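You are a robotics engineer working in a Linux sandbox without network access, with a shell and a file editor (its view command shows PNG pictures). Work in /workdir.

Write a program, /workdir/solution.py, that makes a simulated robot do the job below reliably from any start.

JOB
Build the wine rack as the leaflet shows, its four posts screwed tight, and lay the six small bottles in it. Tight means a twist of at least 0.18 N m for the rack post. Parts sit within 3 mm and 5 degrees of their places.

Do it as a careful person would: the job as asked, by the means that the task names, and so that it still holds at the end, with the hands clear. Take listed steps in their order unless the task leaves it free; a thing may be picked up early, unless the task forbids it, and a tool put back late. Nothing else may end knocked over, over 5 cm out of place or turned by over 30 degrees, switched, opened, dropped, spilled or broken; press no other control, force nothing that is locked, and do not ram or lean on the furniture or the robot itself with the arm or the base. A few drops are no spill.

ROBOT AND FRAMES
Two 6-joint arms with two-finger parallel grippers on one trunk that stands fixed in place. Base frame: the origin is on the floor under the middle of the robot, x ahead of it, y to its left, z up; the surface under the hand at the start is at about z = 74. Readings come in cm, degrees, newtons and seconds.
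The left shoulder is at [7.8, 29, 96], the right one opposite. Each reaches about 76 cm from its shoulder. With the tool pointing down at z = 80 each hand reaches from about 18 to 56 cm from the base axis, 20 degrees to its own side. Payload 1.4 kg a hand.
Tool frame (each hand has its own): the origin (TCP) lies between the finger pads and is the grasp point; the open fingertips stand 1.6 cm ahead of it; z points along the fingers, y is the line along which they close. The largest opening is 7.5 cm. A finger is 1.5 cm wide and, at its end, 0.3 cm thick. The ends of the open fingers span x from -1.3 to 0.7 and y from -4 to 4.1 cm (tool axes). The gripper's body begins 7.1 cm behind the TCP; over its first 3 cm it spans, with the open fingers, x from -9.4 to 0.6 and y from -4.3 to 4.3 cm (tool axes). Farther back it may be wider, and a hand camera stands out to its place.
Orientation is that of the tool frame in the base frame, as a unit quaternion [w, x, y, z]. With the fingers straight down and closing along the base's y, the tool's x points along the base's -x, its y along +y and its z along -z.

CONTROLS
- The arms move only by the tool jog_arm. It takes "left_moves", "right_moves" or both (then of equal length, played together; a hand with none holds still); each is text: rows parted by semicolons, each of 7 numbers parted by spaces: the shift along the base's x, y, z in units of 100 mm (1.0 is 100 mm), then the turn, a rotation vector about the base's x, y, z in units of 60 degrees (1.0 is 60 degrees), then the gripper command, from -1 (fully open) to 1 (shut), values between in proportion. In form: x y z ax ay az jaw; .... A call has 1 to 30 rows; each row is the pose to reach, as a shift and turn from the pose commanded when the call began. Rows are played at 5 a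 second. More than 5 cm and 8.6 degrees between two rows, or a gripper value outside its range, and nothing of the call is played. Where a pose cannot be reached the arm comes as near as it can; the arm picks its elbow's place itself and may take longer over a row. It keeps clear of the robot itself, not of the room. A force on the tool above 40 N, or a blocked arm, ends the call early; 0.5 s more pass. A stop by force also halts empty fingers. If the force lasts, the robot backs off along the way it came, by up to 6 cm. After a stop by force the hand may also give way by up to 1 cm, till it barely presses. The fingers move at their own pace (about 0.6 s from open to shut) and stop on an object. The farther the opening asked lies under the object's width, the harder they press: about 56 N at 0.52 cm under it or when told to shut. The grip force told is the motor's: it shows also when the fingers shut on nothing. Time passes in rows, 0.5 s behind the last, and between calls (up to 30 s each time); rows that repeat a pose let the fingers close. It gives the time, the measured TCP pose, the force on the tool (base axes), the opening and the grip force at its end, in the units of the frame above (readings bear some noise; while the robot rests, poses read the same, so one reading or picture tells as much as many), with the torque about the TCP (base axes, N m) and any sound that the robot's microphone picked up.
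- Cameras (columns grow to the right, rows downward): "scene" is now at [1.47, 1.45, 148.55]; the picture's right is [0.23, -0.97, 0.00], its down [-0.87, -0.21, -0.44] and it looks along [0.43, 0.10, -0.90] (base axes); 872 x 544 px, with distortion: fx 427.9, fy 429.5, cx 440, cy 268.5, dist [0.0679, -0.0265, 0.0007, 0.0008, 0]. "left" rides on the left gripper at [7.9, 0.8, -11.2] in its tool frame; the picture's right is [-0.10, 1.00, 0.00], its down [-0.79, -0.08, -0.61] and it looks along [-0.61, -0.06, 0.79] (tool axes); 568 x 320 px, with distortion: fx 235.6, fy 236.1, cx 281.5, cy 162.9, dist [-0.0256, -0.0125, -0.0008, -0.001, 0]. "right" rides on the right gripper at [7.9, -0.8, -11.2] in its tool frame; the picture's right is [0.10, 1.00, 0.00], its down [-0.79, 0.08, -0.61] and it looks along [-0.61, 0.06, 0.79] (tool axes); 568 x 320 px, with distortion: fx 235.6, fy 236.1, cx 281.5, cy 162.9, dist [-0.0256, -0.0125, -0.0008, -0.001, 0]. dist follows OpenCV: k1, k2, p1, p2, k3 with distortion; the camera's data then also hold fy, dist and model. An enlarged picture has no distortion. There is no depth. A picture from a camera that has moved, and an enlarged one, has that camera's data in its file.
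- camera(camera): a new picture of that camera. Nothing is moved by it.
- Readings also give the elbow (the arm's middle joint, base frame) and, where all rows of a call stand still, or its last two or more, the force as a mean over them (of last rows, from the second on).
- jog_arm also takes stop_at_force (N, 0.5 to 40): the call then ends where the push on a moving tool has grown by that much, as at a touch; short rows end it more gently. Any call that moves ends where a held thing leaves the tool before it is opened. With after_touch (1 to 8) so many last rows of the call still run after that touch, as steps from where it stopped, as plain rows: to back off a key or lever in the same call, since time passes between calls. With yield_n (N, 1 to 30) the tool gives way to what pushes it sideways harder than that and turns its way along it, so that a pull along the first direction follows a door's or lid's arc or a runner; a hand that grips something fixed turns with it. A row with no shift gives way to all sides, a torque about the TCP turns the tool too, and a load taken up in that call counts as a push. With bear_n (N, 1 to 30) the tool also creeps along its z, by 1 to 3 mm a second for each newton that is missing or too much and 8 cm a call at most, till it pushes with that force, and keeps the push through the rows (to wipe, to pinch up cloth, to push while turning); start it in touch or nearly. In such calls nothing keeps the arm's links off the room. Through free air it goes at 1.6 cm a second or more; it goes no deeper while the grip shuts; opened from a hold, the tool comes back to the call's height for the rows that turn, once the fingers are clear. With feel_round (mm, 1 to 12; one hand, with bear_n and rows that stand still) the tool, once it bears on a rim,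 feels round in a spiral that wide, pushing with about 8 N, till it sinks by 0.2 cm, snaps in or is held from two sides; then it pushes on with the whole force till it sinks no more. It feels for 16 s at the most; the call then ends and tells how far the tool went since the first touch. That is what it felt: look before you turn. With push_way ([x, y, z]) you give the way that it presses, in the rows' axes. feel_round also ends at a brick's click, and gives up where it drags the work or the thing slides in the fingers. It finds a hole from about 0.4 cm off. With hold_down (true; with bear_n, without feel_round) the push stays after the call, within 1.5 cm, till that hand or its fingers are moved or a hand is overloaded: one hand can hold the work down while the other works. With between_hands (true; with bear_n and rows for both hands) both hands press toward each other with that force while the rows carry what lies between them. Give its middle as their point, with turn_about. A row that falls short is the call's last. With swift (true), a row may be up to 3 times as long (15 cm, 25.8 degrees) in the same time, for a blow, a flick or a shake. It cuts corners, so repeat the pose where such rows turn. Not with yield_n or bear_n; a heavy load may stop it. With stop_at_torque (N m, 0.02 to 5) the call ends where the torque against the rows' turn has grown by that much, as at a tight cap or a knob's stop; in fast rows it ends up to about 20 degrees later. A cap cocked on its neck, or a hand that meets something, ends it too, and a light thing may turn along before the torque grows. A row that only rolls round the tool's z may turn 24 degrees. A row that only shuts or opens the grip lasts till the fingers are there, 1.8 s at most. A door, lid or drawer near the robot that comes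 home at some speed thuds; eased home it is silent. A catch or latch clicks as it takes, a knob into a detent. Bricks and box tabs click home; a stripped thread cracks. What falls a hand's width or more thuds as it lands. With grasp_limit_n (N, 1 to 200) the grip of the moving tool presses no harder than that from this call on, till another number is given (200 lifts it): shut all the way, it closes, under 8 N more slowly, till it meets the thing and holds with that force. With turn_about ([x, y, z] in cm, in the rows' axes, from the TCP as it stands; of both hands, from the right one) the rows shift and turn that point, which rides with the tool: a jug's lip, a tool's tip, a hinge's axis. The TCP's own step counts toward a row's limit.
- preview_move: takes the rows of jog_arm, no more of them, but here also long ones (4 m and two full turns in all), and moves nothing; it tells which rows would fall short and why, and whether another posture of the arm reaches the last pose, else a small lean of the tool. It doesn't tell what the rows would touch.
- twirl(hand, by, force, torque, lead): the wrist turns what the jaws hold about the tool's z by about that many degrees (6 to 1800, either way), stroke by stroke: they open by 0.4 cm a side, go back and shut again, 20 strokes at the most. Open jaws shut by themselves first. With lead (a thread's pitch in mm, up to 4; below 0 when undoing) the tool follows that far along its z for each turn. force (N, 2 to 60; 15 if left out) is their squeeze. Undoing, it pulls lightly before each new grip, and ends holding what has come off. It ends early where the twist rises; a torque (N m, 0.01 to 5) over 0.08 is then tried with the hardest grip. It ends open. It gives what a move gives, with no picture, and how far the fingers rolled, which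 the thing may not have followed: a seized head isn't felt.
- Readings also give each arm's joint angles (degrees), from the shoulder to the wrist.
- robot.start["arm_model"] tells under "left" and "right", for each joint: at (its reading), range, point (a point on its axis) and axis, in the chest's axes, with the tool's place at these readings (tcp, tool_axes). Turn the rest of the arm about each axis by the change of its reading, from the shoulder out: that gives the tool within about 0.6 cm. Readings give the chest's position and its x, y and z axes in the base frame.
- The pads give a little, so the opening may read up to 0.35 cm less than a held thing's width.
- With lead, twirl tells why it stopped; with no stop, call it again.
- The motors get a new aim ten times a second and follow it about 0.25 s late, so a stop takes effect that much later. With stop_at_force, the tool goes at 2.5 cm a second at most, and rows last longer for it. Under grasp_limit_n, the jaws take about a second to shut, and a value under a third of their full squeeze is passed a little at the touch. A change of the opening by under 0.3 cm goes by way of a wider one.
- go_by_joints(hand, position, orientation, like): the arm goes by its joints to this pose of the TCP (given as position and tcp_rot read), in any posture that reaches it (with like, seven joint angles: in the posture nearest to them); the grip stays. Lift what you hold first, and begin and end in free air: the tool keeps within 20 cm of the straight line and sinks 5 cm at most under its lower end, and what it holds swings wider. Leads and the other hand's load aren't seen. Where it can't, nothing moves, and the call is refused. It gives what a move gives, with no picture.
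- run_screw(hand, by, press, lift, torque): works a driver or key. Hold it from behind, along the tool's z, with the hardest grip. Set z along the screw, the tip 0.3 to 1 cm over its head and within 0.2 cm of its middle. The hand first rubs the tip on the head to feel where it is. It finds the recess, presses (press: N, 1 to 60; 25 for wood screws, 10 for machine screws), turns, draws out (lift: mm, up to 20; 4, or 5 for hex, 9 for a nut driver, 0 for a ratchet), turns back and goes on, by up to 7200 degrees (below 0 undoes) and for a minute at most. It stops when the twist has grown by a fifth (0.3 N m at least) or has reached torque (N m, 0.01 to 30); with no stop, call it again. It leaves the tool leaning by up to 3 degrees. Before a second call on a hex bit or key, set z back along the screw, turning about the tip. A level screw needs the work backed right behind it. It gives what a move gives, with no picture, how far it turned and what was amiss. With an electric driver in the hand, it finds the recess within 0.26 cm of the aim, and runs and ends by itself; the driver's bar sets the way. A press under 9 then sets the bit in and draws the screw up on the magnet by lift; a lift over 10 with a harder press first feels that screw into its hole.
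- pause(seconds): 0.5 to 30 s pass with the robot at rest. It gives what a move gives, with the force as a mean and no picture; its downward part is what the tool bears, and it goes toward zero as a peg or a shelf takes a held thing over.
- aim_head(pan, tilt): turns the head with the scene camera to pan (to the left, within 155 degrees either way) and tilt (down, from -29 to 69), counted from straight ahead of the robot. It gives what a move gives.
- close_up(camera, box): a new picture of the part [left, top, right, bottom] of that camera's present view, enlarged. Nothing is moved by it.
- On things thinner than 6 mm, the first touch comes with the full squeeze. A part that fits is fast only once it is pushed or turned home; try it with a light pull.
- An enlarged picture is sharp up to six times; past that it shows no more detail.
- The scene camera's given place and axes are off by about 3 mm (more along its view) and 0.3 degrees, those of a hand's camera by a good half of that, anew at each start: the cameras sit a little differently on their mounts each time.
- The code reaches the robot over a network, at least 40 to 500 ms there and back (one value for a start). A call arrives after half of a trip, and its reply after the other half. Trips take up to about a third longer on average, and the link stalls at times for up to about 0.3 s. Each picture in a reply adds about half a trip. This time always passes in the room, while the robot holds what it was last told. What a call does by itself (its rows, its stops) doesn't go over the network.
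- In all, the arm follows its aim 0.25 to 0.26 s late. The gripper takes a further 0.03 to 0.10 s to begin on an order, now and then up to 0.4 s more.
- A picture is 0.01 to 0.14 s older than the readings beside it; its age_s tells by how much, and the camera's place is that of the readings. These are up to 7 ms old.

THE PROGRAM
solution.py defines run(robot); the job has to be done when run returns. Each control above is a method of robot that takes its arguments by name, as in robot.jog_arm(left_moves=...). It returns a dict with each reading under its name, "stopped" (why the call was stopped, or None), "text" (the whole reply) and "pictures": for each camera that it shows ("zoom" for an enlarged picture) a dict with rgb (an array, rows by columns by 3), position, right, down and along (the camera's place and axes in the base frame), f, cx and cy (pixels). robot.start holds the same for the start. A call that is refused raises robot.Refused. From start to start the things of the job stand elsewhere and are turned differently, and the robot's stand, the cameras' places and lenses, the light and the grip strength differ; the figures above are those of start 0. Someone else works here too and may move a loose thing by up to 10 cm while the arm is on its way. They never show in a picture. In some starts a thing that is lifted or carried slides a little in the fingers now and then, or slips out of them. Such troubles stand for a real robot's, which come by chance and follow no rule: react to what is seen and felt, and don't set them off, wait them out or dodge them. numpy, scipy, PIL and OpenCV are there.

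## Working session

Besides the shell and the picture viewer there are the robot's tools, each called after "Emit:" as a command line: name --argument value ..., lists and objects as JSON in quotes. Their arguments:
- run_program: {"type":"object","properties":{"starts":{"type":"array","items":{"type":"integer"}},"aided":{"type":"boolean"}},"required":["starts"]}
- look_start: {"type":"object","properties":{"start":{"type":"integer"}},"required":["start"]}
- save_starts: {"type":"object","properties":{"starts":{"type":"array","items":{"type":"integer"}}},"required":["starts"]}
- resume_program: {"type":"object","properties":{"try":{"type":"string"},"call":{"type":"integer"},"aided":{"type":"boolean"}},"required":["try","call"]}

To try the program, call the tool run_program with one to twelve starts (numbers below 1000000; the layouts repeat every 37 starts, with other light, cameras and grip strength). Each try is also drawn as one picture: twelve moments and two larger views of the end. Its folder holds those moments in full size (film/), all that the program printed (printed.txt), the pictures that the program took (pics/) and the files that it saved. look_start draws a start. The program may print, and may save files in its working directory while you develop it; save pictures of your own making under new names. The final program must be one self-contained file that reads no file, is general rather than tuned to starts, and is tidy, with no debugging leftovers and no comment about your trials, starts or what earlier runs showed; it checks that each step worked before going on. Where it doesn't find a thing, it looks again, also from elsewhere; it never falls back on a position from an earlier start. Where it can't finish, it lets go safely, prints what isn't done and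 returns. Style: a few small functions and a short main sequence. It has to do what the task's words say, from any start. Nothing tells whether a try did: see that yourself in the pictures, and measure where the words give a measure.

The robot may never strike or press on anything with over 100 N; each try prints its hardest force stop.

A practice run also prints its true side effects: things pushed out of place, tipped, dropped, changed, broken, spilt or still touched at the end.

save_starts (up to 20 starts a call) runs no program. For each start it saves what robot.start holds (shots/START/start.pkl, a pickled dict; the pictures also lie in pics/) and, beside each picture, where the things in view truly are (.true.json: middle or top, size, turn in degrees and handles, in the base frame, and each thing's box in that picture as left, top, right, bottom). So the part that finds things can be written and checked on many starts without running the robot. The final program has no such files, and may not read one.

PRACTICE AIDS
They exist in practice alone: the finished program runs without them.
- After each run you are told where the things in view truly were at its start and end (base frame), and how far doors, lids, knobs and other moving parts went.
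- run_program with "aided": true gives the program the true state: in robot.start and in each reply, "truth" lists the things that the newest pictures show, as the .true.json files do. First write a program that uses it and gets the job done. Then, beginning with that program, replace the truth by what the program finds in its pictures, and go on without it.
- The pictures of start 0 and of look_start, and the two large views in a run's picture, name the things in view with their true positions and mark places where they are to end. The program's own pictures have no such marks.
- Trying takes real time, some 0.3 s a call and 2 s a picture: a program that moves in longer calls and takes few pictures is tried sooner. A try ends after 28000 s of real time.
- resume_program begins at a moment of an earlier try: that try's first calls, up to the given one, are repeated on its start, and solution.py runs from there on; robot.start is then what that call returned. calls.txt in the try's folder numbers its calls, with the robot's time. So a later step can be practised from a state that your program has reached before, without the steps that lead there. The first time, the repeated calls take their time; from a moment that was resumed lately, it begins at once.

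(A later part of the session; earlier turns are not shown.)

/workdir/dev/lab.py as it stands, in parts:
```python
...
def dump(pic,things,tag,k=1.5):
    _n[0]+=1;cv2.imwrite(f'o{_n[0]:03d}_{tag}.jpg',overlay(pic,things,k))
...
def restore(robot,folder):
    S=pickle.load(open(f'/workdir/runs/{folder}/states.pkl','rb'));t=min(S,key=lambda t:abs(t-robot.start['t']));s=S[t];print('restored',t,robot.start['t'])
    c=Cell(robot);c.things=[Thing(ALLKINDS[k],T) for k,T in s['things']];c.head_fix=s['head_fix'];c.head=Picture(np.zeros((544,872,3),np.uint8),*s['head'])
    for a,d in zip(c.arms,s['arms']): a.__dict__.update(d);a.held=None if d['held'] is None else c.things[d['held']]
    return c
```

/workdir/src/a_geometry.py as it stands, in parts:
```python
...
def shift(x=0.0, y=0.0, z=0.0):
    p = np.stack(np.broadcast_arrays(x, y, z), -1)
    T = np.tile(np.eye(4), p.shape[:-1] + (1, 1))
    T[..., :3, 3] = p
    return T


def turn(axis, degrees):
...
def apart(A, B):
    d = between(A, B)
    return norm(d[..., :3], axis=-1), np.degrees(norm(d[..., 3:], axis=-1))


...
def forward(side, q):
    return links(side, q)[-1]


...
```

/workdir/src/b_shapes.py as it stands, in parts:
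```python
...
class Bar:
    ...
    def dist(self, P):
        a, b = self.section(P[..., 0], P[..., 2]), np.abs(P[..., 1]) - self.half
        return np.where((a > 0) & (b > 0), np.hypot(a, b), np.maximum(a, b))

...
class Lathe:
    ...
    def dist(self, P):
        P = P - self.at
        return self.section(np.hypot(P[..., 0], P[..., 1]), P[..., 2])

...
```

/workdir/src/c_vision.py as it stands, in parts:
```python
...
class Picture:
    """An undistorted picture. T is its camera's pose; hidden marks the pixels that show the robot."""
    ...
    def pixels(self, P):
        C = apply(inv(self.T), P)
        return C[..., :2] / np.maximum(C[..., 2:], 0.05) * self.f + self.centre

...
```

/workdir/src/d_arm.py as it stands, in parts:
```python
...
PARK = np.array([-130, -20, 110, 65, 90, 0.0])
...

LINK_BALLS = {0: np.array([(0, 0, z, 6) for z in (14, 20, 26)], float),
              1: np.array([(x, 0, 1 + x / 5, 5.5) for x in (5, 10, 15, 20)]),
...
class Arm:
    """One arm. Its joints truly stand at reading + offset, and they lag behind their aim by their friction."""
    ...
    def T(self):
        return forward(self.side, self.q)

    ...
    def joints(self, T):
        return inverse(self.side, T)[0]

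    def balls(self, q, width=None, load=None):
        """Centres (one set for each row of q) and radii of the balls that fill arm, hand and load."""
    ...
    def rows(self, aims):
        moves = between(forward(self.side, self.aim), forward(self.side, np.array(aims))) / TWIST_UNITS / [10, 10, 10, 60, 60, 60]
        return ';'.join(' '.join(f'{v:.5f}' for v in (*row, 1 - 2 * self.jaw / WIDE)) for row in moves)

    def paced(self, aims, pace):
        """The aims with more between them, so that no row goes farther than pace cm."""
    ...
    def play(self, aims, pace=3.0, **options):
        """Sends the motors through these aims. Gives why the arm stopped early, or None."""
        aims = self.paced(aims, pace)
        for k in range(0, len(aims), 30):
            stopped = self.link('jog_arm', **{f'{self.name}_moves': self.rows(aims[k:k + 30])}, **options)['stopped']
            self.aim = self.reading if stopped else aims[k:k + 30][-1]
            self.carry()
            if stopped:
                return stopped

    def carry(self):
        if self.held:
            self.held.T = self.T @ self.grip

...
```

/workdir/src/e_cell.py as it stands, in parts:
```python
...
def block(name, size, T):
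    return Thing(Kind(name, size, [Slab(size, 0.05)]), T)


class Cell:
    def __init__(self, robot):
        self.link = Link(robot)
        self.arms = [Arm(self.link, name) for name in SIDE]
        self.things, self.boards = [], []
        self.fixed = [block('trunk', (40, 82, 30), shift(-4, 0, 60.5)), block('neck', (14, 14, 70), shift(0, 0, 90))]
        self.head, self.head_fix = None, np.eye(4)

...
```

```bash
cd /workdir/runs/016_start5; python - <<'E'
import pickle,collections,re
D=pickle.load(open('prev.pkl','rb'))
for k,v in collections.Counter(re.sub(r'[-\d.]+(, )?','',d[2])[:230] for d in D).most_common(8): print(v,k)
print([d[2][:120] for d in D if 'short' in d[2]][:4])
E
```

```text
195 every row is in reach
80 right hand would fall short: row  (row : joint  at its end ( is at the shoulder); short by  cm and  degrees; another posture of the arm reaches the last pose)
23 right hand would fall short: row  (row : joint  at its end ( is at the shoulder); short by  cm and  degrees; no clear posture reaches the last pose from here; it does with the tool turned by [] degrees about the base axes)
16 right hand would fall short: row  (row : the arm would meet the robot's body; short by  cm and  degrees; no clear posture reaches the last pose from here; it does with the tool turned by [] degrees about the base axes)
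14 right hand would fall short: row  (row : the arm would meet the other arm; short by  cm and  degrees; no clear posture reaches the last pose from here; it does with the tool turned by [] degrees about the base axes)
8 right hand would fall short: row  (row : the arm would meet the other arm; short by  cm and  degrees; another posture of the arm reaches the last pose)
8 right hand would fall short: row  (row : the arm would meet the robot's body; short by  cm and  degrees; no clear posture reaches the last pose from here)
5 right hand would fall short: row  (row : joint  at its end ( is at the shoulder); short by  cm and  degrees; no clear posture reaches the last pose from here)
["right hand would fall short: row 20 (row 20: the arm would meet the robot's body; short by 0.5 cm and 0.0 degrees; no cl", 'right hand would fall short: row 13, 14, 15, 16, 17, 18, 19, 20 (row 13: the arm would meet the other arm; short by 0.7 ', 'right hand would fall short: row 8 (row 8: joint 4 at its end (1 is at the shoulder); short by 6.4 cm and 228.0 degrees;', 'right hand would fall short: row 14, 15, 16, 17, 18, 19, 20 (row 14: the arm would meet the other arm; short by 1.1 cm a']
```

```bash
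cd /workdir/runs/016_start5; cat > /tmp/a.py <<'E'
import sys;sys.path.insert(0,'/workdir/dev')
from lab import *
D=[d for d in pickle.load(open('prev.pkl','rb')) if 'every row' in d[2] or ("robot's body" in d[2] and '20 (' in d[2])]
q=np.array([d[0] for d in D]);bad=np.array(['body' in d[2] for d in D]);print(bad.sum(),len(D))
a=Arm.__new__(Arm);a.side=-1
C,r=a.balls(q,7.5)
res=[]
for top in (86,87,88,89,90,91,92):
  for front in (13,14,15,16,17,18):
    for side in (35,38,41,44):
      for br in (0,3,4,5,6):
        b=block('t',(40,2*side,30),shift(front-20,0,top-30));g=(b.dist(C)-r).min(1)
        if br: g=np.minimum(g,(np.hypot(np.hypot(C[:,3:,0]-6,C[:,3:,1]+30),np.maximum(C[:,3:,2]-96,0))-br-r[3:]).min(1))
        th=g[bad].max();res.append((int((g[~bad]<th).sum()),top,front,side,br,round(float(th),2)))
for x in sorted(res)[:14]: print(x)
g=np.array([d[1] for d in D]);print(np.sort(g[bad])[-12:],np.sort(g[~bad])[:12])
E
python /tmp/a.py
```

```text
24 219
(2, 86, 13, 35, 0, 2.0)
(2, 86, 13, 35, 3, 2.0)
(3, 86, 13, 38, 0, 2.0)
(3, 86, 13, 38, 3, 2.0)
(4, 86, 13, 41, 0, 2.0)
(4, 86, 13, 41, 3, 2.0)
(4, 87, 13, 35, 0, 2.0)
(4, 87, 13, 35, 3, 2.0)
(5, 86, 13, 35, 4, 2.0)
(5, 86, 13, 38, 4, 2.0)
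(5, 86, 13, 44, 0, 2.0)
(5, 86, 13, 44, 3, 2.0)
(5, 87, 13, 38, 0, 2.0)
(5, 87, 13, 38, 3, 2.0)
[-0.77 -0.73 -0.63 -0.61 -0.05  0.02  0.26  0.48  0.52  0.95  2.03  3.  ] [-2.39 -2.2  -1.8  -1.79 -1.78 -1.04 -0.96 -0.88 -0.76 -0.51 -0.32 -0.26]
```

```bash
cd /workdir/runs/016_start5; sed -i 's/b.dist(C)-r/b.dist(C,14.)-r/' /tmp/a.py; cat >> /tmp/a.py <<'E'
for d in D:
    if 'body' in d[2] and d[1]>.4: print(d[0],forward(-1,d[0])[:3,3],d[1],d[2][28:130])
E
python /tmp/a.py
```

```text
24 219
(10, 86, 14, 44, 5, 1.37)
(11, 86, 14, 41, 5, 1.59)
(11, 86, 14, 41, 6, 1.59)
(11, 86, 14, 44, 6, 1.37)
(11, 86, 15, 41, 6, 0.67)
(11, 86, 15, 44, 6, 0.67)
(11, 87, 15, 44, 6, 0.37)
(12, 86, 13, 41, 4, 2.56)
(12, 86, 13, 44, 4, 2.37)
(12, 87, 14, 44, 5, 1.37)
(13, 86, 13, 41, 5, 2.56)
(13, 86, 13, 44, 5, 2.37)
(13, 86, 15, 41, 5, 1.34)
(13, 87, 13, 41, 4, 2.56)
[-0.77 -0.73 -0.63 -0.61 -0.05  0.02  0.26  0.48  0.52  0.95  2.03  3.  ] [-2.39 -2.2  -1.8  -1.79 -1.78 -1.04 -0.96 -0.88 -0.76 -0.51 -0.32 -0.26]
[ 17.21 -25.8  149.73  42.44  63.7  -19.14] [ 19.06 -19.6   87.79] 0.47704065517460137  row 20 (row 20: the arm would meet the robot's body; short by 2.7 cm and 3.0 degrees; no clear postur
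[ 45.94 -21.41 143.91  65.46 132.18  15.59] [ 19.8  -30.54  92.74] 2.031792883636076  row 19, 20 (row 19: the arm would meet the robot's body; short by 2.8 cm and 6.0 degrees; no clear po
[ 57.81 -42.77 145.02  80.34 137.4   67.04] [ 17.55 -29.48  94.5 ] 3.0  row 20 (row 20: the arm would meet the robot's body; short by 2.4 cm and 5.0 degrees; no clear postur
[ 30.93 -25.23 136.36  65.65  98.25   7.86] [ 17.86 -24.98  92.5 ] 0.52163080088346  row 20 (row 20: the arm would meet the robot's body; short by 0.8 cm and 1.0 degrees; no clear postur
[-27.97  10.92 143.24  32.93 119.26  52.2 ] [ 19.06 -42.7   79.39] 0.9524297689186052  row 20 (row 20: the arm would meet the robot's body; short by 0.4 cm and 1.0 degrees; no clear postur
```

```bash
cd /workdir; python - <<'E'
s=open('src/d_arm.py').read()
s=s.replace("{0: np.array([(0, 0, z, 6) for z in (14, 20, 26)], float),","{0: np.array([(0, 0, z, 6) for z in (20, 26)], float),")
a=s.index("        aims = self.paced(aims, pace)\n");b=s.index("    def carry(self)")
s=s[:a]+'''        aims = self.paced(aims, pace)
        while aims:
            turns = apart(forward(self.side, self.aim), forward(self.side, np.array(aims[:30])))[1]
            count = int(np.cumprod(turns < 168).sum())
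            stopped = self.link('jog_arm', **{f'{self.name}_moves': self.rows(aims[:count])}, **options)['stopped']
            self.aim, aims = self.reading if stopped else aims[count - 1], aims[count:]
            self.carry()
            if stopped:
                return stopped

'''+s[b:]
open('src/d_arm.py','w').write(s)
s=open('src/e_cell.py').read()
s=s.replace("[block('trunk', (40, 82, 30), shift(-4, 0, 60.5)), block('neck', (14, 14, 70), shift(0, 0, 90))]","[block('trunk', (40, 90, 30), shift(-3.5, 0, 58.5)), block('neck', (16, 16, 70), shift(0, 0, 88))]\n        self.fixed += [block('shoulder', (13, 13, 12), shift(6, y, 88)) for y in (-30, 30)]")
open('src/e_cell.py','w').write(s)
E
cat > /tmp/a.py <<'E'
import sys;sys.path.insert(0,'/workdir/dev')
from lab import *
out=[]
for s in range(37):
    if s==29: continue
    d=pickle.load(open(f'/workdir/shots/{s}/start.pkl','rb'))
    for h in SIDE:
        a=Arm.__new__(Arm);a.side=SIDE[h];q=np.delete(d[h+'_joint angles'],2);q1=q+[0,-12,0,-8,0,0]
        C,r=a.balls(np.vstack([np.linspace(q,q1,5),np.linspace(q1,PARK,30)]),7.5);z=(C[...,2]-r).min(1)
        out.append((round(z[0],1),round(z[4],1),round(z[5:].min(),1),s,h,*np.round(forward(a.side,q)[:3,3])))
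for o in sorted(out,key=lambda o:o[2])[:4]+sorted(out)[:3]: print(*o)
E
python /tmp/a.py
cat > solution.py <<'E'
import sys;sys.path.insert(0,'/workdir/dev')
from lab import *
def run(robot):
    c=Cell(robot);t0=time.time()
    for a in c.arms: a.play([a.aim+[0,-12,0,-8,0,0]],4)
    for a in c.arms: a.play([PARK],4)
    c.link('aim_head',pan=0,tilt=60)
    keep=[]
    def shot(box):
        r=c.link('close_up',camera='scene',box=[int(v) for v in box]);p=next(iter(r['pictures'].values()));keep.append((p,r['truth']));return p
    r=c.link('camera',camera='scene');keep.append((r['pictures']['scene'],r['truth']))
    p=keep[0][0];T=shift(*p['position']);T[:3,:3]=np.c_[p['right'],p['down'],p['along']];c.head=Picture(p['rgb'],T,p['f'],(p['cx'],p['cy']))
    u=c.head.pixels(np.array([(x,y,z) for x in(19,82) for y in(-76,76) for z in(74,)],float));lo,hi=np.maximum(u.min(0),0),np.minimum(u.max(0),[872,544])
    w=(hi[0]-lo[0]+16)/3;h=w/1.6;print(lo,hi,w,h)
    for y in (hi[1]-h,max(0,hi[1]-2*h+8)):
        for x in np.linspace(lo[0],hi[0]-w,3): shot([x,y,x+w,y+h])
    hands=[]
    for a in c.arms:
        for x,y,roll in ((30,30,100),(30,30,-100)):
            q=a.joints(shift(x,y*a.side,101)@turn('z',roll)@turn('y',180));q[3]=min(q[3],80);a.play([q],4)
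            r=c.link('close_up',camera=a.name,box=[0,0,568,320]);hands.append((a.name,next(iter(r['pictures'].values())),{k:v for k,v in c.link.now.items() if k!='pictures'}))
        a.play([PARK],4)
    pickle.dump((keep,hands,robot.start['truth']),open('survey.pkl','wb'));print('real',time.time()-t0,t0)
E
```

```text
93.9 98.4 98.4 18 left 27.0 45.0 96.0
94.0 98.5 98.5 9 left 26.0 47.0 96.0
93.9 98.5 98.5 26 left 28.0 44.0 96.0
93.9 98.5 98.5 33 left 29.0 42.0 96.0
93.8 98.7 98.7 27 left 31.0 37.0 95.0
93.9 98.4 98.4 18 left 27.0 45.0 96.0
93.9 98.5 98.5 26 left 28.0 44.0 96.0
```

Emit:
run_program --starts '[0,2,3,4,7,9,13,14,25,26,28,31]' --aided true

```text
start 0: the program ran to its end; ended at 55 s after 26 calls; force stops 0; side effects: none; picture: runs/017_start0/film.png
truly, at the start (base frame, cm): slate base middle [40.8, 2.2, 76.1], turned -86.0 degrees; neck rail middle [35.0, 23.5, 76.6], turned 0.0 degrees; bottle rail middle [35.0, 28.7, 76.2], turned 0.0 degrees; cross tie middle [43.5, 40.0, 75.4], turned -100.0 degrees; small merlot bottle middle [20.8, 56.7, 83.2], turned -153.0 degrees; small merlot bottle middle [35.0, 54.4, 83.2], turned -32.0 degrees; small merlot bottle middle [46.8, 55.5, 83.2], turned -107.0 degrees; neck rail middle [35.0, -18.5, 76.6], turned 0.0 degrees; bottle rail middle [35.0, -23.7, 76.2], turned 0.0 degrees; cross tie middle [46.8, -32.0, 75.4], turned 6.0 degrees; small merlot bottle middle [23.7, -7.8, 83.2], turned 61.0 degrees; small merlot bottle middle [32.6, -29.3, 84.0], turned -3.0 degrees; small merlot bottle middle [66.5, -42.1, 76.5], turned -96.0 degrees; rack post middle [50.1, 44.6, 79.8], turned -158.0 degrees; rack post middle [26.2, 15.7, 79.0], turned -132.0 degrees; rack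 post middle [54.9, -23.6, 79.0], turned -76.0 degrees
truly, at the end (base frame, cm): slate base middle [40.8, 2.2, 76.1], turned -86.0 degrees; neck rail middle [35.0, 23.5, 76.6], turned 0.0 degrees; bottle rail middle [35.0, 28.7, 76.2], turned 0.0 degrees; cross tie middle [43.5, 40.0, 75.4], turned -100.0 degrees; small merlot bottle middle [20.8, 56.7, 83.2], turned -153.0 degrees; small merlot bottle middle [35.0, 54.4, 83.2], turned -32.0 degrees; small merlot bottle middle [46.8, 55.5, 83.2], turned -107.0 degrees; neck rail middle [35.0, -18.5, 76.6], turned 0.0 degrees; bottle rail middle [35.0, -23.7, 76.2], turned 0.0 degrees; cross tie middle [46.8, -32.0, 75.4], turned 6.0 degrees; small merlot bottle middle [23.7, -7.8, 83.2], turned 61.0 degrees; small merlot bottle middle [32.6, -29.3, 84.0], turned -3.0 degrees; small merlot bottle middle [66.5, -42.1, 76.5], turned -96.0 degrees; rack post middle [50.1, 44.6, 79.8], turned -158.0 degrees; rack post middle [26.2, 15.7, 79.0], turned -132.0 degrees; rack post middle [54.9, -23.6, 79.0], turned -76.0 degrees
[  0.   138.53] [872.  401.2] 296.0 185.0
real 62.42470693588257 1798011581.9047387

start 2: the program ran to its end; ended at 54 s after 26 calls; force stops 0; side effects: none; picture: runs/017_start2/film.png
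truly, at the start (base frame, cm): slate base middle [45.0, -9.9, 76.1], turned 167.0 degrees; neck rail middle [45.0, 13.5, 76.6], turned 0.0 degrees; bottle rail middle [45.0, 18.7, 76.2], turned 0.0 degrees; cross tie middle [44.0, 5.1, 74.6], turned -168.0 degrees; small merlot bottle middle [31.7, 49.1, 76.4], turned 5.0 degrees; small merlot bottle middle [58.5, 41.4, 83.2], turned -17.0 degrees; small merlot bottle middle [46.2, 42.3, 83.2], turned 56.0 degrees; neck rail middle [42.2, -54.3, 75.9], turned 179.0 degrees; bottle rail middle [45.0, -33.7, 76.2], turned 0.0 degrees; cross tie middle [60.9, -43.5, 75.4], turned -16.0 degrees; small merlot bottle middle [30.5, -46.0, 84.0], turned 25.0 degrees; small merlot bottle middle [45.5, -48.3, 84.0], turned -88.0 degrees; small merlot bottle middle [61.1, -65.4, 76.3], turned 178.0 degrees; rack post middle [51.5, 34.9, 79.8], turned 45.0 degrees; rack post middle [46.8, 27.3, 79.8], turned 46.0 degrees; rack post middle [38.3, -29.7, 79.8], turned 73.0 degrees
truly, at the end (base frame, cm): slate base middle [45.0, -9.9, 76.1], turned 167.0 degrees; neck rail middle [45.0, 13.5, 76.6], turned 0.0 degrees; bottle rail middle [45.0, 18.7, 76.2], turned 0.0 degrees; cross tie middle [44.0, 5.1, 74.6], turned -168.0 degrees; small merlot bottle middle [31.7, 49.1, 76.4], turned 5.0 degrees; small merlot bottle middle [58.5, 41.4, 83.2], turned -17.0 degrees; small merlot bottle middle [46.2, 42.3, 83.2], turned 56.0 degrees; neck rail middle [42.2, -54.3, 75.9], turned 179.0 degrees; bottle rail middle [45.0, -33.7, 76.2], turned 0.0 degrees; cross tie middle [60.9, -43.5, 75.4], turned -16.0 degrees; small merlot bottle middle [30.5, -46.0, 84.0], turned 25.0 degrees; small merlot bottle middle [45.5, -48.3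, 84.0], turned -88.0 degrees; small merlot bottle middle [61.1, -65.4, 76.3], turned 178.0 degrees; rack post middle [51.5, 34.9, 79.8], turned 45.0 degrees; rack post middle [46.8, 27.3, 79.8], turned 46.0 degrees; rack post middle [38.3, -29.7, 79.8], turned 73.0 degrees
[ 52.32 155.09] [827.03 385.09] 263.5691794687439 164.73073716796495
real 59.934441566467285 1798011552.9699922

start 3: the program ran to its end; ended at 50 s after 26 calls; force stops 0; side effects: none; picture: runs/017_start3/film.png
truly, at the start (base frame, cm): slate base middle [38.0, -12.1, 76.1], turned -88.0 degrees; neck rail middle [35.9, 8.4, 76.6], turned 0.0 degrees; bottle rail middle [35.9, 13.6, 76.2], turned 0.0 degrees; cross tie middle [44.4, 19.3, 75.4], turned 0.0 degrees; small merlot bottle middle [20.1, 23.9, 84.0], turned -104.0 degrees; small merlot bottle middle [40.4, 30.8, 84.0], turned -112.0 degrees; small merlot bottle middle [26.3, 40.7, 83.2], turned -94.0 degrees; neck rail middle [42.4, -63.6, 75.9], turned 165.0 degrees; bottle rail middle [35.0, -38.7, 76.2], turned 0.0 degrees; cross tie middle [43.5, -44.5, 75.4], turned 0.0 degrees; small merlot bottle middle [19.4, -51.5, 84.0], turned -91.0 degrees; small merlot bottle middle [27.8, -14.0, 76.4], turned 175.0 degrees; small merlot bottle middle [66.0, -50.5, 76.7], turned 135.0 degrees; rack post middle [27.2, 26.4, 79.8], turned -147.0 degrees; rack post middle [37.4, 40.8, 79.0], turned 90.0 degrees; rack post middle [26.2, -54.6, 79.8], turned -122.0 degrees
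truly, at the end (base frame, cm): slate base middle [38.0, -12.1, 76.1], turned -88.0 degrees; neck rail middle [35.9, 8.4, 76.6], turned 0.0 degrees; bottle rail middle [35.9, 13.6, 76.2], turned 0.0 degrees; cross tie middle [44.4, 19.3, 75.4], turned 0.0 degrees; small merlot bottle middle [20.1, 23.9, 84.0], turned -104.0 degrees; small merlot bottle middle [40.4, 30.8, 84.0], turned -112.0 degrees; small merlot bottle middle [26.3, 40.7, 83.2], turned -94.0 degrees; neck rail middle [42.4, -63.6, 75.9], turned 165.0 degrees; bottle rail middle [35.0, -38.7, 76.2], turned 0.0 degrees; cross tie middle [43.5, -44.5, 75.4], turned 0.0 degrees; small merlot bottle middle [19.4, -51.5, 84.0], turned -91.0 degrees; small merlot bottle middle [27.8, -14.0, 76.4], turned 175.0 degrees; small merlot bottle middle [66.0, -50.5, 76.7], turned 135.0 degrees; rack post middle [27.2, 26.4, 79.8], turned -147.0 degrees; rack post middle [37.4, 40.8, 79.0], turned 90.0 degrees; rack post middle [26.2, -54.6, 79.8], turned -122.0 degrees
[ 67.22 159.08] [813.67 381.04] 254.14779764940613 158.84237353087883
real 58.52466297149658 1798011586.418971

start 4: the program ran to its end; ended at 56 s after 26 calls; force stops 0; side effects: none; picture: runs/017_start4/film.png
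truly, at the start (base frame, cm): slate base middle [43.7, -3.5, 76.1], turned 44.0 degrees; neck rail middle [42.8, 17.9, 76.6], turned -2.0 degrees; bottle rail middle [42.9, 23.1, 76.2], turned -2.0 degrees; cross tie middle [53.9, 31.6, 75.4], turned 177.0 degrees; small merlot bottle middle [31.1, 48.3, 83.2], turned -153.0 degrees; small merlot bottle middle [34.8, 38.0, 84.0], turned 39.0 degrees; small merlot bottle middle [45.5, 45.2, 83.2], turned 132.0 degrees; neck rail middle [45.0, -23.5, 76.6], turned 0.0 degrees; bottle rail middle [45.0, -28.7, 76.2], turned 0.0 degrees; cross tie middle [47.2, -38.9, 75.4], turned 83.0 degrees; small merlot bottle middle [35.4, -46.6, 84.0], turned -156.0 degrees; small merlot bottle middle [43.4, -51.9, 83.2], turned 2.0 degrees; small merlot bottle middle [61.1, -40.8, 84.0], turned 19.0 degrees; rack post middle [35.5, 27.8, 79.8], turned -171.0 degrees; rack post middle [56.8, 46.0, 79.0], turned -149.0 degrees; rack post middle [60.5, -50.9, 79.0], turned 110.0 degrees
truly, at the end (base frame, cm): slate base middle [43.7, -3.5, 76.1], turned 44.0 degrees; neck rail middle [42.8, 17.9, 76.6], turned -2.0 degrees; bottle rail middle [42.9, 23.1, 76.2], turned -2.0 degrees; cross tie middle [53.9, 31.6, 75.4], turned 177.0 degrees; small merlot bottle middle [31.1, 48.3, 83.2], turned -153.0 degrees; small merlot bottle middle [34.8, 38.0, 84.0], turned 39.0 degrees; small merlot bottle middle [45.5, 45.2, 83.2], turned 132.0 degrees; neck rail middle [45.0, -23.5, 76.6], turned 0.0 degrees; bottle rail middle [45.0, -28.7, 76.2], turned 0.0 degrees; cross tie middle [47.2, -38.9, 75.4], turned 83.0 degrees; small merlot bottle middle [35.4, -46.6, 84.0], turned -156.0 degrees; small merlot bottle middle [43.4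, -51.9, 83.2], turned 2.0 degrees; small merlot bottle middle [61.1, -40.8, 84.0], turned 19.0 degrees; rack post middle [35.5, 27.8, 79.8], turned -171.0 degrees; rack post middle [56.8, 46.0, 79.0], turned -149.0 degrees; rack post middle [60.5, -50.9, 79.0], turned 110.0 degrees
[ 76.72 162.29] [802.85 377.81] 247.37823257098748 154.61139535686718
real 61.04387950897217 1798011552.0942414

start 7: the program ran to its end; ended at 59 s after 26 calls; force stops 0; side effects: none; picture: runs/017_start7/film.png
truly, at the start (base frame, cm): slate base middle [49.7, -2.1, 76.1], turned -96.0 degrees; neck rail middle [40.9, 19.7, 76.6], turned 2.0 degrees; bottle rail middle [40.7, 24.9, 76.2], turned 2.0 degrees; cross tie middle [49.0, 31.0, 75.4], turned 2.0 degrees; small merlot bottle middle [28.7, 37.4, 84.0], turned -95.0 degrees; small merlot bottle middle [43.5, 43.4, 84.0], turned -116.0 degrees; small merlot bottle middle [36.8, 35.6, 77.1], turned 112.0 degrees; neck rail middle [40.0, -23.5, 76.6], turned 0.0 degrees; bottle rail middle [38.3, -43.0, 76.2], turned -4.0 degrees; cross tie middle [48.5, -34.5, 75.4], turned 0.0 degrees; small merlot bottle middle [27.6, -52.4, 83.2], turned -92.0 degrees; small merlot bottle middle [26.3, -15.8, 83.2], turned -1.0 degrees; small merlot bottle middle [40.8, -50.7, 83.2], turned -166.0 degrees; rack post middle [34.1, 4.2, 79.0], turned 153.0 degrees; rack post middle [28.7, 4.5, 79.0], turned 0.0 degrees; rack post middle [33.9, -17.3, 79.0], turned 59.0 degrees
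truly, at the end (base frame, cm): slate base middle [49.7, -2.1, 76.1], turned -96.0 degrees; neck rail middle [40.9, 19.7, 76.6], turned 2.0 degrees; bottle rail middle [40.7, 24.9, 76.2], turned 2.0 degrees; cross tie middle [49.0, 31.0, 75.4], turned 2.0 degrees; small merlot bottle middle [28.7, 37.4, 84.0], turned -95.0 degrees; small merlot bottle middle [43.5, 43.4, 84.0], turned -116.0 degrees; small merlot bottle middle [36.8, 35.6, 77.1], turned 112.0 degrees; neck rail middle [40.0, -23.5, 76.6], turned 0.0 degrees; bottle rail middle [38.3, -43.0, 76.2], turned -4.0 degrees; cross tie middle [48.5, -34.5, 75.4], turned 0.0 degrees; small merlot bottle middle [27.6, -52.4, 83.2], turned -92.0 degrees; small merlot bottle middle [26.3, -15.8, 83.2], turned -1.0 degrees; small merlot bottle middle [40.8, -50.7, 83.2], turned -166.0 degrees; rack post middle [34.1, 4.2, 79.0], turned 153.0 degrees; rack post middle [28.7, 4.5, 79.0], turned 0.0 degrees; rack post middle [33.9, -17.3, 79.0], turned 59.0 degrees
[  0.   134.52] [872.   407.35] 296.0 185.0
real 55.584596157073975 1798011617.931648

start 9: the program ran to its end; ended at 52 s after 26 calls; force stops 0; side effects: none; picture: runs/017_start9/film.png
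truly, at the start (base frame, cm): slate base middle [37.9, 3.1, 76.1], turned 168.0 degrees; neck rail middle [40.0, 23.5, 76.6], turned 0.0 degrees; bottle rail middle [40.0, 28.7, 76.2], turned 0.0 degrees; cross tie middle [46.0, 51.7, 75.1], turned 93.0 degrees; small merlot bottle middle [28.2, 60.0, 76.4], turned -178.0 degrees; small merlot bottle middle [38.7, 40.6, 84.0], turned -34.0 degrees; small merlot bottle middle [56.1, 36.5, 84.0], turned 51.0 degrees; neck rail middle [40.0, -18.5, 76.6], turned 0.0 degrees; bottle rail middle [40.0, -23.7, 76.2], turned 0.0 degrees; cross tie middle [60.5, -41.5, 74.6], turned -77.0 degrees; small merlot bottle middle [24.4, -37.9, 84.0], turned -27.0 degrees; small merlot bottle middle [40.9, -55.1, 76.3], turned -6.0 degrees; small merlot bottle middle [40.8, -35.1, 84.0], turned -70.0 degrees; rack post middle [45.3, 35.2, 79.8], turned 81.0 degrees; rack post middle [39.0, 52.9, 79.0], turned -50.0 degrees; rack post middle [24.0, -14.4, 79.0], turned -124.0 degrees
truly, at the end (base frame, cm): slate base middle [37.9, 3.1, 76.1], turned 168.0 degrees; neck rail middle [40.0, 23.5, 76.6], turned 0.0 degrees; bottle rail middle [40.0, 28.7, 76.2], turned 0.0 degrees; cross tie middle [46.0, 51.7, 75.1], turned 93.0 degrees; small merlot bottle middle [28.2, 60.0, 76.4], turned -178.0 degrees; small merlot bottle middle [38.7, 40.6, 84.0], turned -34.0 degrees; small merlot bottle middle [56.1, 36.5, 84.0], turned 51.0 degrees; neck rail middle [40.0, -18.5, 76.6], turned 0.0 degrees; bottle rail middle [40.0, -23.7, 76.2], turned 0.0 degrees; cross tie middle [60.5, -41.5, 74.6], turned -77.0 degrees; small merlot bottle middle [24.4, -37.9, 84.0], turned -27.0 degrees; small merlot bottle middle [40.9, -55.1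, 76.3], turned -6.0 degrees; small merlot bottle middle [40.8, -35.1, 84.0], turned -70.0 degrees; rack post middle [45.3, 35.2, 79.8], turned 81.0 degrees; rack post middle [39.0, 52.9, 79.0], turned -50.0 degrees; rack post middle [24.0, -14.4, 79.0], turned -124.0 degrees
[ 63.23 158.74] [817.3  382.43] 256.68887766981646 160.43054854363527
real 59.188132762908936 1798011552.892162

start 13: the program ran to its end; ended at 49 s after 26 calls; force stops 0; side effects: none; picture: runs/017_start13/film.png
truly, at the start (base frame, cm): slate base middle [39.4, -2.6, 76.1], turned 85.0 degrees; neck rail middle [45.0, 18.5, 76.6], turned 0.0 degrees; bottle rail middle [45.0, 23.7, 76.2], turned 0.0 degrees; cross tie middle [37.7, 40.2, 75.4], turned -74.0 degrees; small merlot bottle middle [49.0, 48.9, 83.2], turned -103.0 degrees; small merlot bottle middle [48.6, 36.7, 84.0], turned -11.0 degrees; small merlot bottle middle [56.9, 32.8, 84.0], turned -27.0 degrees; neck rail middle [45.0, -23.5, 76.6], turned 0.0 degrees; bottle rail middle [45.0, -28.7, 76.2], turned 0.0 degrees; cross tie middle [54.3, -52.0, 74.6], turned -177.0 degrees; small merlot bottle middle [35.1, -40.0, 84.0], turned -149.0 degrees; small merlot bottle middle [33.9, -51.8, 83.2], turned -71.0 degrees; small merlot bottle middle [67.3, -32.3, 83.2], turned -30.0 degrees; rack post middle [61.3, 2.5, 79.0], turned 96.0 degrees; rack post middle [61.7, 47.1, 79.0], turned 163.0 degrees; rack post middle [75.3, -31.7, 79.0], turned -83.0 degrees
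truly, at the end (base frame, cm): slate base middle [39.4, -2.6, 76.1], turned 85.0 degrees; neck rail middle [45.0, 18.5, 76.6], turned 0.0 degrees; bottle rail middle [45.0, 23.7, 76.2], turned 0.0 degrees; cross tie middle [37.7, 40.2, 75.4], turned -74.0 degrees; small merlot bottle middle [49.0, 48.9, 83.2], turned -103.0 degrees; small merlot bottle middle [48.6, 36.7, 84.0], turned -11.0 degrees; small merlot bottle middle [56.9, 32.8, 84.0], turned -27.0 degrees; neck rail middle [45.0, -23.5, 76.6], turned 0.0 degrees; bottle rail middle [45.0, -28.7, 76.2], turned 0.0 degrees; cross tie middle [54.3, -52.0, 74.6], turned -177.0 degrees; small merlot bottle middle [35.1, -40.0, 84.0], turned -149.0 degrees; small merlot bottle middle [33.9, -51.8, 83.2], turned -71.0 degrees; small merlot bottle middle [67.3, -32.3, 83.2], turned -30.0 degrees; rack post middle [61.3, 2.5, 79.0], turned 96.0 degrees; rack post middle [61.7, 47.1, 79.0], turned 163.0 degrees; rack post middle [75.3, -31.7, 79.0], turned -83.0 degrees
[ 87.99 165.09] [791.82 373.85] 239.94408582350422 149.96505363969013
real 57.339332818984985 1798011609.4146557

start 14: the program ran to its end; ended at 49 s after 27 calls; force stops 0; side effects: none; picture: runs/017_start14/film.png
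truly, at the start (base frame, cm): slate base middle [34.2, -18.5, 76.1], turned 0.0 degrees; neck rail middle [31.1, 0.3, 76.3], turned -26.0 degrees; bottle rail middle [34.9, 14.3, 76.2], turned 3.0 degrees; cross tie middle [43.5, 19.6, 75.4], turned 2.0 degrees; small merlot bottle middle [24.2, 20.2, 77.2], turned 133.0 degrees; small merlot bottle middle [31.7, 41.2, 83.2], turned -137.0 degrees; small merlot bottle middle [39.0, 44.3, 76.4], turned 0.0 degrees; neck rail middle [35.0, -33.5, 76.6], turned 0.0 degrees; bottle rail middle [35.0, -38.7, 76.2], turned 0.0 degrees; cross tie middle [38.4, -42.9, 75.4], turned 6.0 degrees; small merlot bottle middle [20.5, -52.5, 84.0], turned -114.0 degrees; small merlot bottle middle [34.1, -60.3, 83.2], turned 49.0 degrees; small merlot bottle middle [65.6, -51.5, 76.8], turned -95.0 degrees; rack post middle [48.6, 40.2, 79.0], turned -82.0 degrees; rack post middle [34.1, 17.8, 76.1], turned -110.0 degrees; rack post middle [26.3, -45.4, 79.8], turned -42.0 degrees
truly, at the end (base frame, cm): slate base middle [34.2, -18.5, 76.1], turned 0.0 degrees; neck rail middle [31.1, 0.3, 76.3], turned -26.0 degrees; bottle rail middle [34.9, 14.3, 76.2], turned 3.0 degrees; cross tie middle [43.5, 19.6, 75.4], turned 2.0 degrees; small merlot bottle middle [24.2, 20.2, 77.2], turned 133.0 degrees; small merlot bottle middle [31.7, 41.2, 83.2], turned -137.0 degrees; small merlot bottle middle [39.0, 44.3, 76.4], turned 0.0 degrees; neck rail middle [35.0, -33.5, 76.6], turned 0.0 degrees; bottle rail middle [35.0, -38.7, 76.2], turned 0.0 degrees; cross tie middle [38.4, -42.9, 75.4], turned 6.0 degrees; small merlot bottle middle [20.5, -52.5, 84.0], turned -114.0 degrees; small merlot bottle middle [34.1, -60.3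, 83.2], turned 49.0 degrees; small merlot bottle middle [65.6, -51.5, 76.8], turned -95.0 degrees; rack post middle [48.6, 40.2, 79.0], turned -82.0 degrees; rack post middle [34.1, 17.8, 76.1], turned -110.0 degrees; rack post middle [26.3, -45.4, 79.8], turned -42.0 degrees
[ 10.11 142.24] [868.14 398.14] 291.34537378732625 182.0908586170789
real 60.70993661880493 1798011585.0335217

start 25: the program ran to its end; ended at 50 s after 26 calls; force stops 0; side effects: none; picture: runs/017_start25/film.png
truly, at the start (base frame, cm): slate base middle [46.8, 3.2, 76.1], turned -91.0 degrees; neck rail middle [40.0, 23.5, 76.6], turned 0.0 degrees; bottle rail middle [40.0, 28.7, 76.2], turned 0.0 degrees; cross tie middle [37.0, 35.4, 75.4], turned -171.0 degrees; small merlot bottle middle [52.4, 36.6, 84.0], turned 75.0 degrees; small merlot bottle middle [28.0, 16.3, 83.2], turned 117.0 degrees; small merlot bottle middle [46.2, 44.8, 84.0], turned 63.0 degrees; neck rail middle [39.3, -17.3, 76.6], turned 0.0 degrees; bottle rail middle [39.3, -22.5, 76.2], turned 0.0 degrees; cross tie middle [47.9, -28.2, 75.4], turned 0.0 degrees; small merlot bottle middle [39.3, -47.1, 83.2], turned -65.0 degrees; small merlot bottle middle [62.5, -28.5, 83.2], turned -101.0 degrees; small merlot bottle middle [70.3, -36.4, 76.8], turned -138.0 degrees; rack post middle [42.0, 52.7, 75.3], turned -6.0 degrees; rack post middle [50.4, 52.9, 79.0], turned 80.0 degrees; rack post middle [31.7, -6.7, 79.0], turned 101.0 degrees
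truly, at the end (base frame, cm): slate base middle [46.8, 3.2, 76.1], turned -91.0 degrees; neck rail middle [40.0, 23.5, 76.6], turned 0.0 degrees; bottle rail middle [40.0, 28.7, 76.2], turned 0.0 degrees; cross tie middle [37.0, 35.4, 75.4], turned -171.0 degrees; small merlot bottle middle [52.4, 36.6, 84.0], turned 75.0 degrees; small merlot bottle middle [28.0, 16.3, 83.2], turned 117.0 degrees; small merlot bottle middle [46.2, 44.8, 84.0], turned 63.0 degrees; neck rail middle [39.3, -17.3, 76.6], turned 0.0 degrees; bottle rail middle [39.3, -22.5, 76.2], turned 0.0 degrees; cross tie middle [47.9, -28.2, 75.4], turned 0.0 degrees; small merlot bottle middle [39.3, -47.1, 83.2], turned -65.0 degrees; small merlot bottle middle [62.5, -28.5, 83.2], turned -101.0 degrees; small merlot bottle middle [70.3, -36.4, 76.8], turned -138.0 degrees; rack post middle [42.0, 52.7, 75.3], turned -6.0 degrees; rack post middle [50.4, 52.9, 79.0], turned 80.0 degrees; rack post middle [31.7, -6.7, 79.0], turned 101.0 degrees
[ 14.8  143.41] [865.2  395.39] 288.8021093987918 180.50131837424487
real 49.71044421195984 1798011621.830503

start 26: the program ran to its end; ended at 55 s after 26 calls; force stops 0; side effects: none; picture: runs/017_start26/film.png
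truly, at the start (base frame, cm): slate base middle [37.5, -2.5, 76.1], turned -90.0 degrees; neck rail middle [35.0, 18.5, 76.6], turned 0.0 degrees; bottle rail middle [35.0, 23.7, 76.2], turned 0.0 degrees; cross tie middle [43.5, 29.5, 75.4], turned 0.0 degrees; small merlot bottle middle [22.1, 41.3, 84.0], turned -64.0 degrees; small merlot bottle middle [38.9, 47.1, 83.2], turned -102.0 degrees; small merlot bottle middle [39.8, 39.5, 84.0], turned -66.0 degrees; neck rail middle [35.0, -23.5, 76.6], turned 0.0 degrees; bottle rail middle [32.4, -33.6, 76.2], turned 167.0 degrees; cross tie middle [50.5, -10.6, 74.6], turned -89.0 degrees; small merlot bottle middle [27.5, -44.0, 84.0], turned -11.0 degrees; small merlot bottle middle [37.1, -60.7, 76.3], turned -177.0 degrees; small merlot bottle middle [48.3, -53.1, 83.2], turned 27.0 degrees; rack post middle [50.2, 48.7, 75.3], turned -3.0 degrees; rack post middle [19.6, 9.5, 79.0], turned 94.0 degrees; rack post middle [58.4, -36.8, 75.3], turned -85.0 degrees
truly, at the end (base frame, cm): slate base middle [37.5, -2.5, 76.1], turned -90.0 degrees; neck rail middle [35.0, 18.5, 76.6], turned 0.0 degrees; bottle rail middle [35.0, 23.7, 76.2], turned 0.0 degrees; cross tie middle [43.5, 29.5, 75.4], turned 0.0 degrees; small merlot bottle middle [22.1, 41.3, 84.0], turned -64.0 degrees; small merlot bottle middle [38.9, 47.1, 83.2], turned -102.0 degrees; small merlot bottle middle [39.8, 39.5, 84.0], turned -66.0 degrees; neck rail middle [35.0, -23.5, 76.6], turned 0.0 degrees; bottle rail middle [32.4, -33.6, 76.2], turned 167.0 degrees; cross tie middle [50.5, -10.6, 74.6], turned -89.0 degrees; small merlot bottle middle [27.5, -44.0, 84.0], turned -11.0 degrees; small merlot bottle middle [37.1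, -60.7, 76.3], turned -177.0 degrees; small merlot bottle middle [48.3, -53.1, 83.2], turned 27.0 degrees; rack post middle [50.2, 48.7, 75.3], turned -3.0 degrees; rack post middle [19.6, 9.5, 79.0], turned 94.0 degrees; rack post middle [58.4, -36.8, 75.3], turned -85.0 degrees
[ 84.76 164.28] [796.58 376.35] 242.60591699311908 151.62869812069943
real 52.97819924354553 1798011614.5040345

start 28: the program ran to its end; ended at 49 s after 26 calls; force stops 0; side effects: none; picture: runs/017_start28/film.png
truly, at the start (base frame, cm): slate base middle [56.7, 1.6, 76.1], turned 90.0 degrees; neck rail middle [44.6, 22.6, 76.6], turned 0.0 degrees; bottle rail middle [44.6, 27.8, 76.2], turned 0.0 degrees; cross tie middle [38.5, 37.2, 75.4], turned -104.0 degrees; small merlot bottle middle [33.6, 54.1, 83.2], turned 39.0 degrees; small merlot bottle middle [59.3, 41.9, 84.0], turned -115.0 degrees; small merlot bottle middle [39.3, 2.2, 83.2], turned -76.0 degrees; neck rail middle [45.0, -18.5, 76.6], turned 0.0 degrees; bottle rail middle [45.0, -23.7, 76.2], turned 0.0 degrees; cross tie middle [63.2, -37.1, 75.3], turned 127.0 degrees; small merlot bottle middle [30.6, -45.6, 83.2], turned 67.0 degrees; small merlot bottle middle [41.0, -32.1, 84.0], turned 151.0 degrees; small merlot bottle middle [41.6, -11.3, 83.2], turned -108.0 degrees; rack post middle [54.7, 55.2, 79.0], turned 153.0 degrees; rack post middle [32.0, 36.7, 79.8], turned -6.0 degrees; rack post middle [28.2, -37.1, 79.8], turned -9.0 degrees
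truly, at the end (base frame, cm): slate base middle [56.7, 1.6, 76.1], turned 90.0 degrees; neck rail middle [44.6, 22.6, 76.6], turned 0.0 degrees; bottle rail middle [44.6, 27.8, 76.2], turned 0.0 degrees; cross tie middle [38.5, 37.2, 75.4], turned -104.0 degrees; small merlot bottle middle [33.6, 54.1, 83.2], turned 39.0 degrees; small merlot bottle middle [59.3, 41.9, 84.0], turned -115.0 degrees; small merlot bottle middle [39.3, 2.2, 83.2], turned -76.0 degrees; neck rail middle [45.0, -18.5, 76.6], turned 0.0 degrees; bottle rail middle [45.0, -23.7, 76.2], turned 0.0 degrees; cross tie middle [63.2, -37.1, 75.3], turned 127.0 degrees; small merlot bottle middle [30.6, -45.6, 83.2], turned 67.0 degrees; small merlot bottle middle [41.0, -32.1, 84.0], turned 151.0 degrees; small merlot bottle middle [41.6, -11.3, 83.2], turned -108.0 degrees; rack post middle [54.7, 55.2, 79.0], turned 153.0 degrees; rack post middle [32.0, 36.7, 79.8], turned -6.0 degrees; rack post middle [28.2, -37.1, 79.8], turned -9.0 degrees
[ 76.42 162.43] [803.57 377.86] 247.71653384474735 154.8228336529671
real 54.328389167785645 1798011552.6969383

start 31: the program ran to its end; ended at 50 s after 26 calls; force stops 0; side effects: none; picture: runs/017_start31/film.png
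truly, at the start (base frame, cm): slate base middle [42.5, 2.5, 76.1], turned -90.0 degrees; neck rail middle [40.0, 23.5, 76.6], turned 0.0 degrees; bottle rail middle [40.0, 28.7, 76.2], turned 0.0 degrees; cross tie middle [56.2, 51.9, 75.1], turned -93.0 degrees; small merlot bottle middle [37.3, 50.3, 83.2], turned -11.0 degrees; small merlot bottle middle [45.7, 36.0, 84.0], turned -104.0 degrees; small merlot bottle middle [47.7, 60.5, 76.3], turned -178.0 degrees; neck rail middle [55.7, 0.8, 75.9], turned 80.0 degrees; bottle rail middle [40.0, -23.7, 76.2], turned 0.0 degrees; cross tie middle [37.0, -29.9, 75.4], turned 179.0 degrees; small merlot bottle middle [41.5, -55.3, 76.3], turned -4.0 degrees; small merlot bottle middle [30.3, -46.3, 83.2], turned -96.0 degrees; small merlot bottle middle [43.9, -36.1, 84.0], turned 47.0 degrees; rack post middle [30.3, 15.3, 79.0], turned 63.0 degrees; rack post middle [24.7, 32.7, 79.8], turned -127.0 degrees; rack post middle [32.2, -34.4, 79.8], turned -157.0 degrees
truly, at the end (base frame, cm): slate base middle [42.5, 2.5, 76.1], turned -90.0 degrees; neck rail middle [40.0, 23.5, 76.6], turned 0.0 degrees; bottle rail middle [40.0, 28.7, 76.2], turned 0.0 degrees; cross tie middle [56.2, 51.9, 75.1], turned -93.0 degrees; small merlot bottle middle [37.3, 50.3, 83.2], turned -11.0 degrees; small merlot bottle middle [45.7, 36.0, 84.0], turned -104.0 degrees; small merlot bottle middle [47.7, 60.5, 76.3], turned -178.0 degrees; neck rail middle [55.7, 0.8, 75.9], turned 80.0 degrees; bottle rail middle [40.0, -23.7, 76.2], turned 0.0 degrees; cross tie middle [37.0, -29.9, 75.4], turned 179.0 degrees; small merlot bottle middle [41.5, -55.3, 76.3], turned -4.0 degrees; small merlot bottle middle [30.3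, -46.3, 83.2], turned -96.0 degrees; small merlot bottle middle [43.9, -36.1, 84.0], turned 47.0 degrees; rack post middle [30.3, 15.3, 79.0], turned 63.0 degrees; rack post middle [24.7, 32.7, 79.8], turned -127.0 degrees; rack post middle [32.2, -34.4, 79.8], turned -157.0 degrees
[  0.   134.34] [872.   406.01] 296.0 185.0
real 59.72710704803467 1798011578.04197
```

```bash
cd /workdir/runs; for d in 017_*; do echo $d $(tail -1 $d/printed.txt); done
```

```text
017_start0 real 62.42470693588257 1798011581.9047387
017_start13 real 57.339332818984985 1798011609.4146557
017_start14 real 60.70993661880493 1798011585.0335217
017_start2 real 59.934441566467285 1798011552.9699922
017_start25 real 49.71044421195984 1798011621.830503
017_start26 real 52.97819924354553 1798011614.5040345
017_start28 real 54.328389167785645 1798011552.6969383
017_start3 real 58.52466297149658 1798011586.418971
017_start31 real 59.72710704803467 1798011578.04197
017_start4 real 61.04387950897217 1798011552.0942414
017_start7 real 55.584596157073975 1798011617.931648
017_start9 real 59.188132762908936 1798011552.892162
```

```bash
cd /workdir/dev
cat > sv.py <<'E'
from lab import *
STARTS=[0,2,3,4,7,9,13,14,25,26,28,31]
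def topic(p):
    T=shift(*p['position']);T[:3,:3]=Rotation.from_matrix(np.c_[p['right'],p['down'],p['along']]).as_matrix();return Picture(p['rgb'],T,p['f'],(p['cx'],p['cy']))
def load(s):
    keep,hands,tr=pickle.load(open(f'/workdir/runs/017_start{s}/survey.pkl','rb'))
    T={(t['name'],tuple(t['centre'])):t for tt in [tr]+[k[1] for k in keep] for t in tt}
    return [topic(k[0]) for k in keep[1:]],hands,list(T.values()),keep[0][0]
def mosaic(tiles,scale=10,x=(17,92),y=(-88,88)):
    eye=tiles[0].eye;T=shift(*eye)@turn('z',-90)@turn('x',180);f=scale*(eye[2]-TABLE)
    size=(int((y[1]-y[0])*scale),int((x[1]-x[0])*scale));c=((y[1]-eye[1])*scale,(x[1]-eye[0])*scale)
    K=lambda f,c:np.array([[f,0,c[0]],[0,f,c[1]],[0,0,1]])
    rgb=np.zeros((size[1],size[0],3),np.uint8);best=np.zeros(size[::-1],np.float32)
    for t in tiles:
        H=K(f,c)@T[:3,:3].T@t.T[:3,:3]@inv(K(t.f,t.centre))
        w=cv2.warpPerspective(cv2.distanceTransform(np.pad(np.ones(t.size[::-1]-2,np.uint8),1),cv2.DIST_L2,3),H,size)
        m=w>best;rgb[m]=cv2.warpPerspective(t.rgb,H,size,flags=cv2.INTER_CUBIC)[m];best=np.maximum(best,w)
    p=Picture(rgb,T,f,c);p.hidden[best<3]=1;return p
if __name__=='__main__':
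    ims=[]
    for s in (3,14,25):
        tiles,hands,tr,full=load(s);m=mosaic(tiles);ims.append(cv2.resize(m.rgb[...,::-1],None,fx=.8,fy=.8,interpolation=cv2.INTER_AREA))
    cv2.imwrite('t.png',np.vstack(ims))
E
python sv.py
```

```text
(no output)
```

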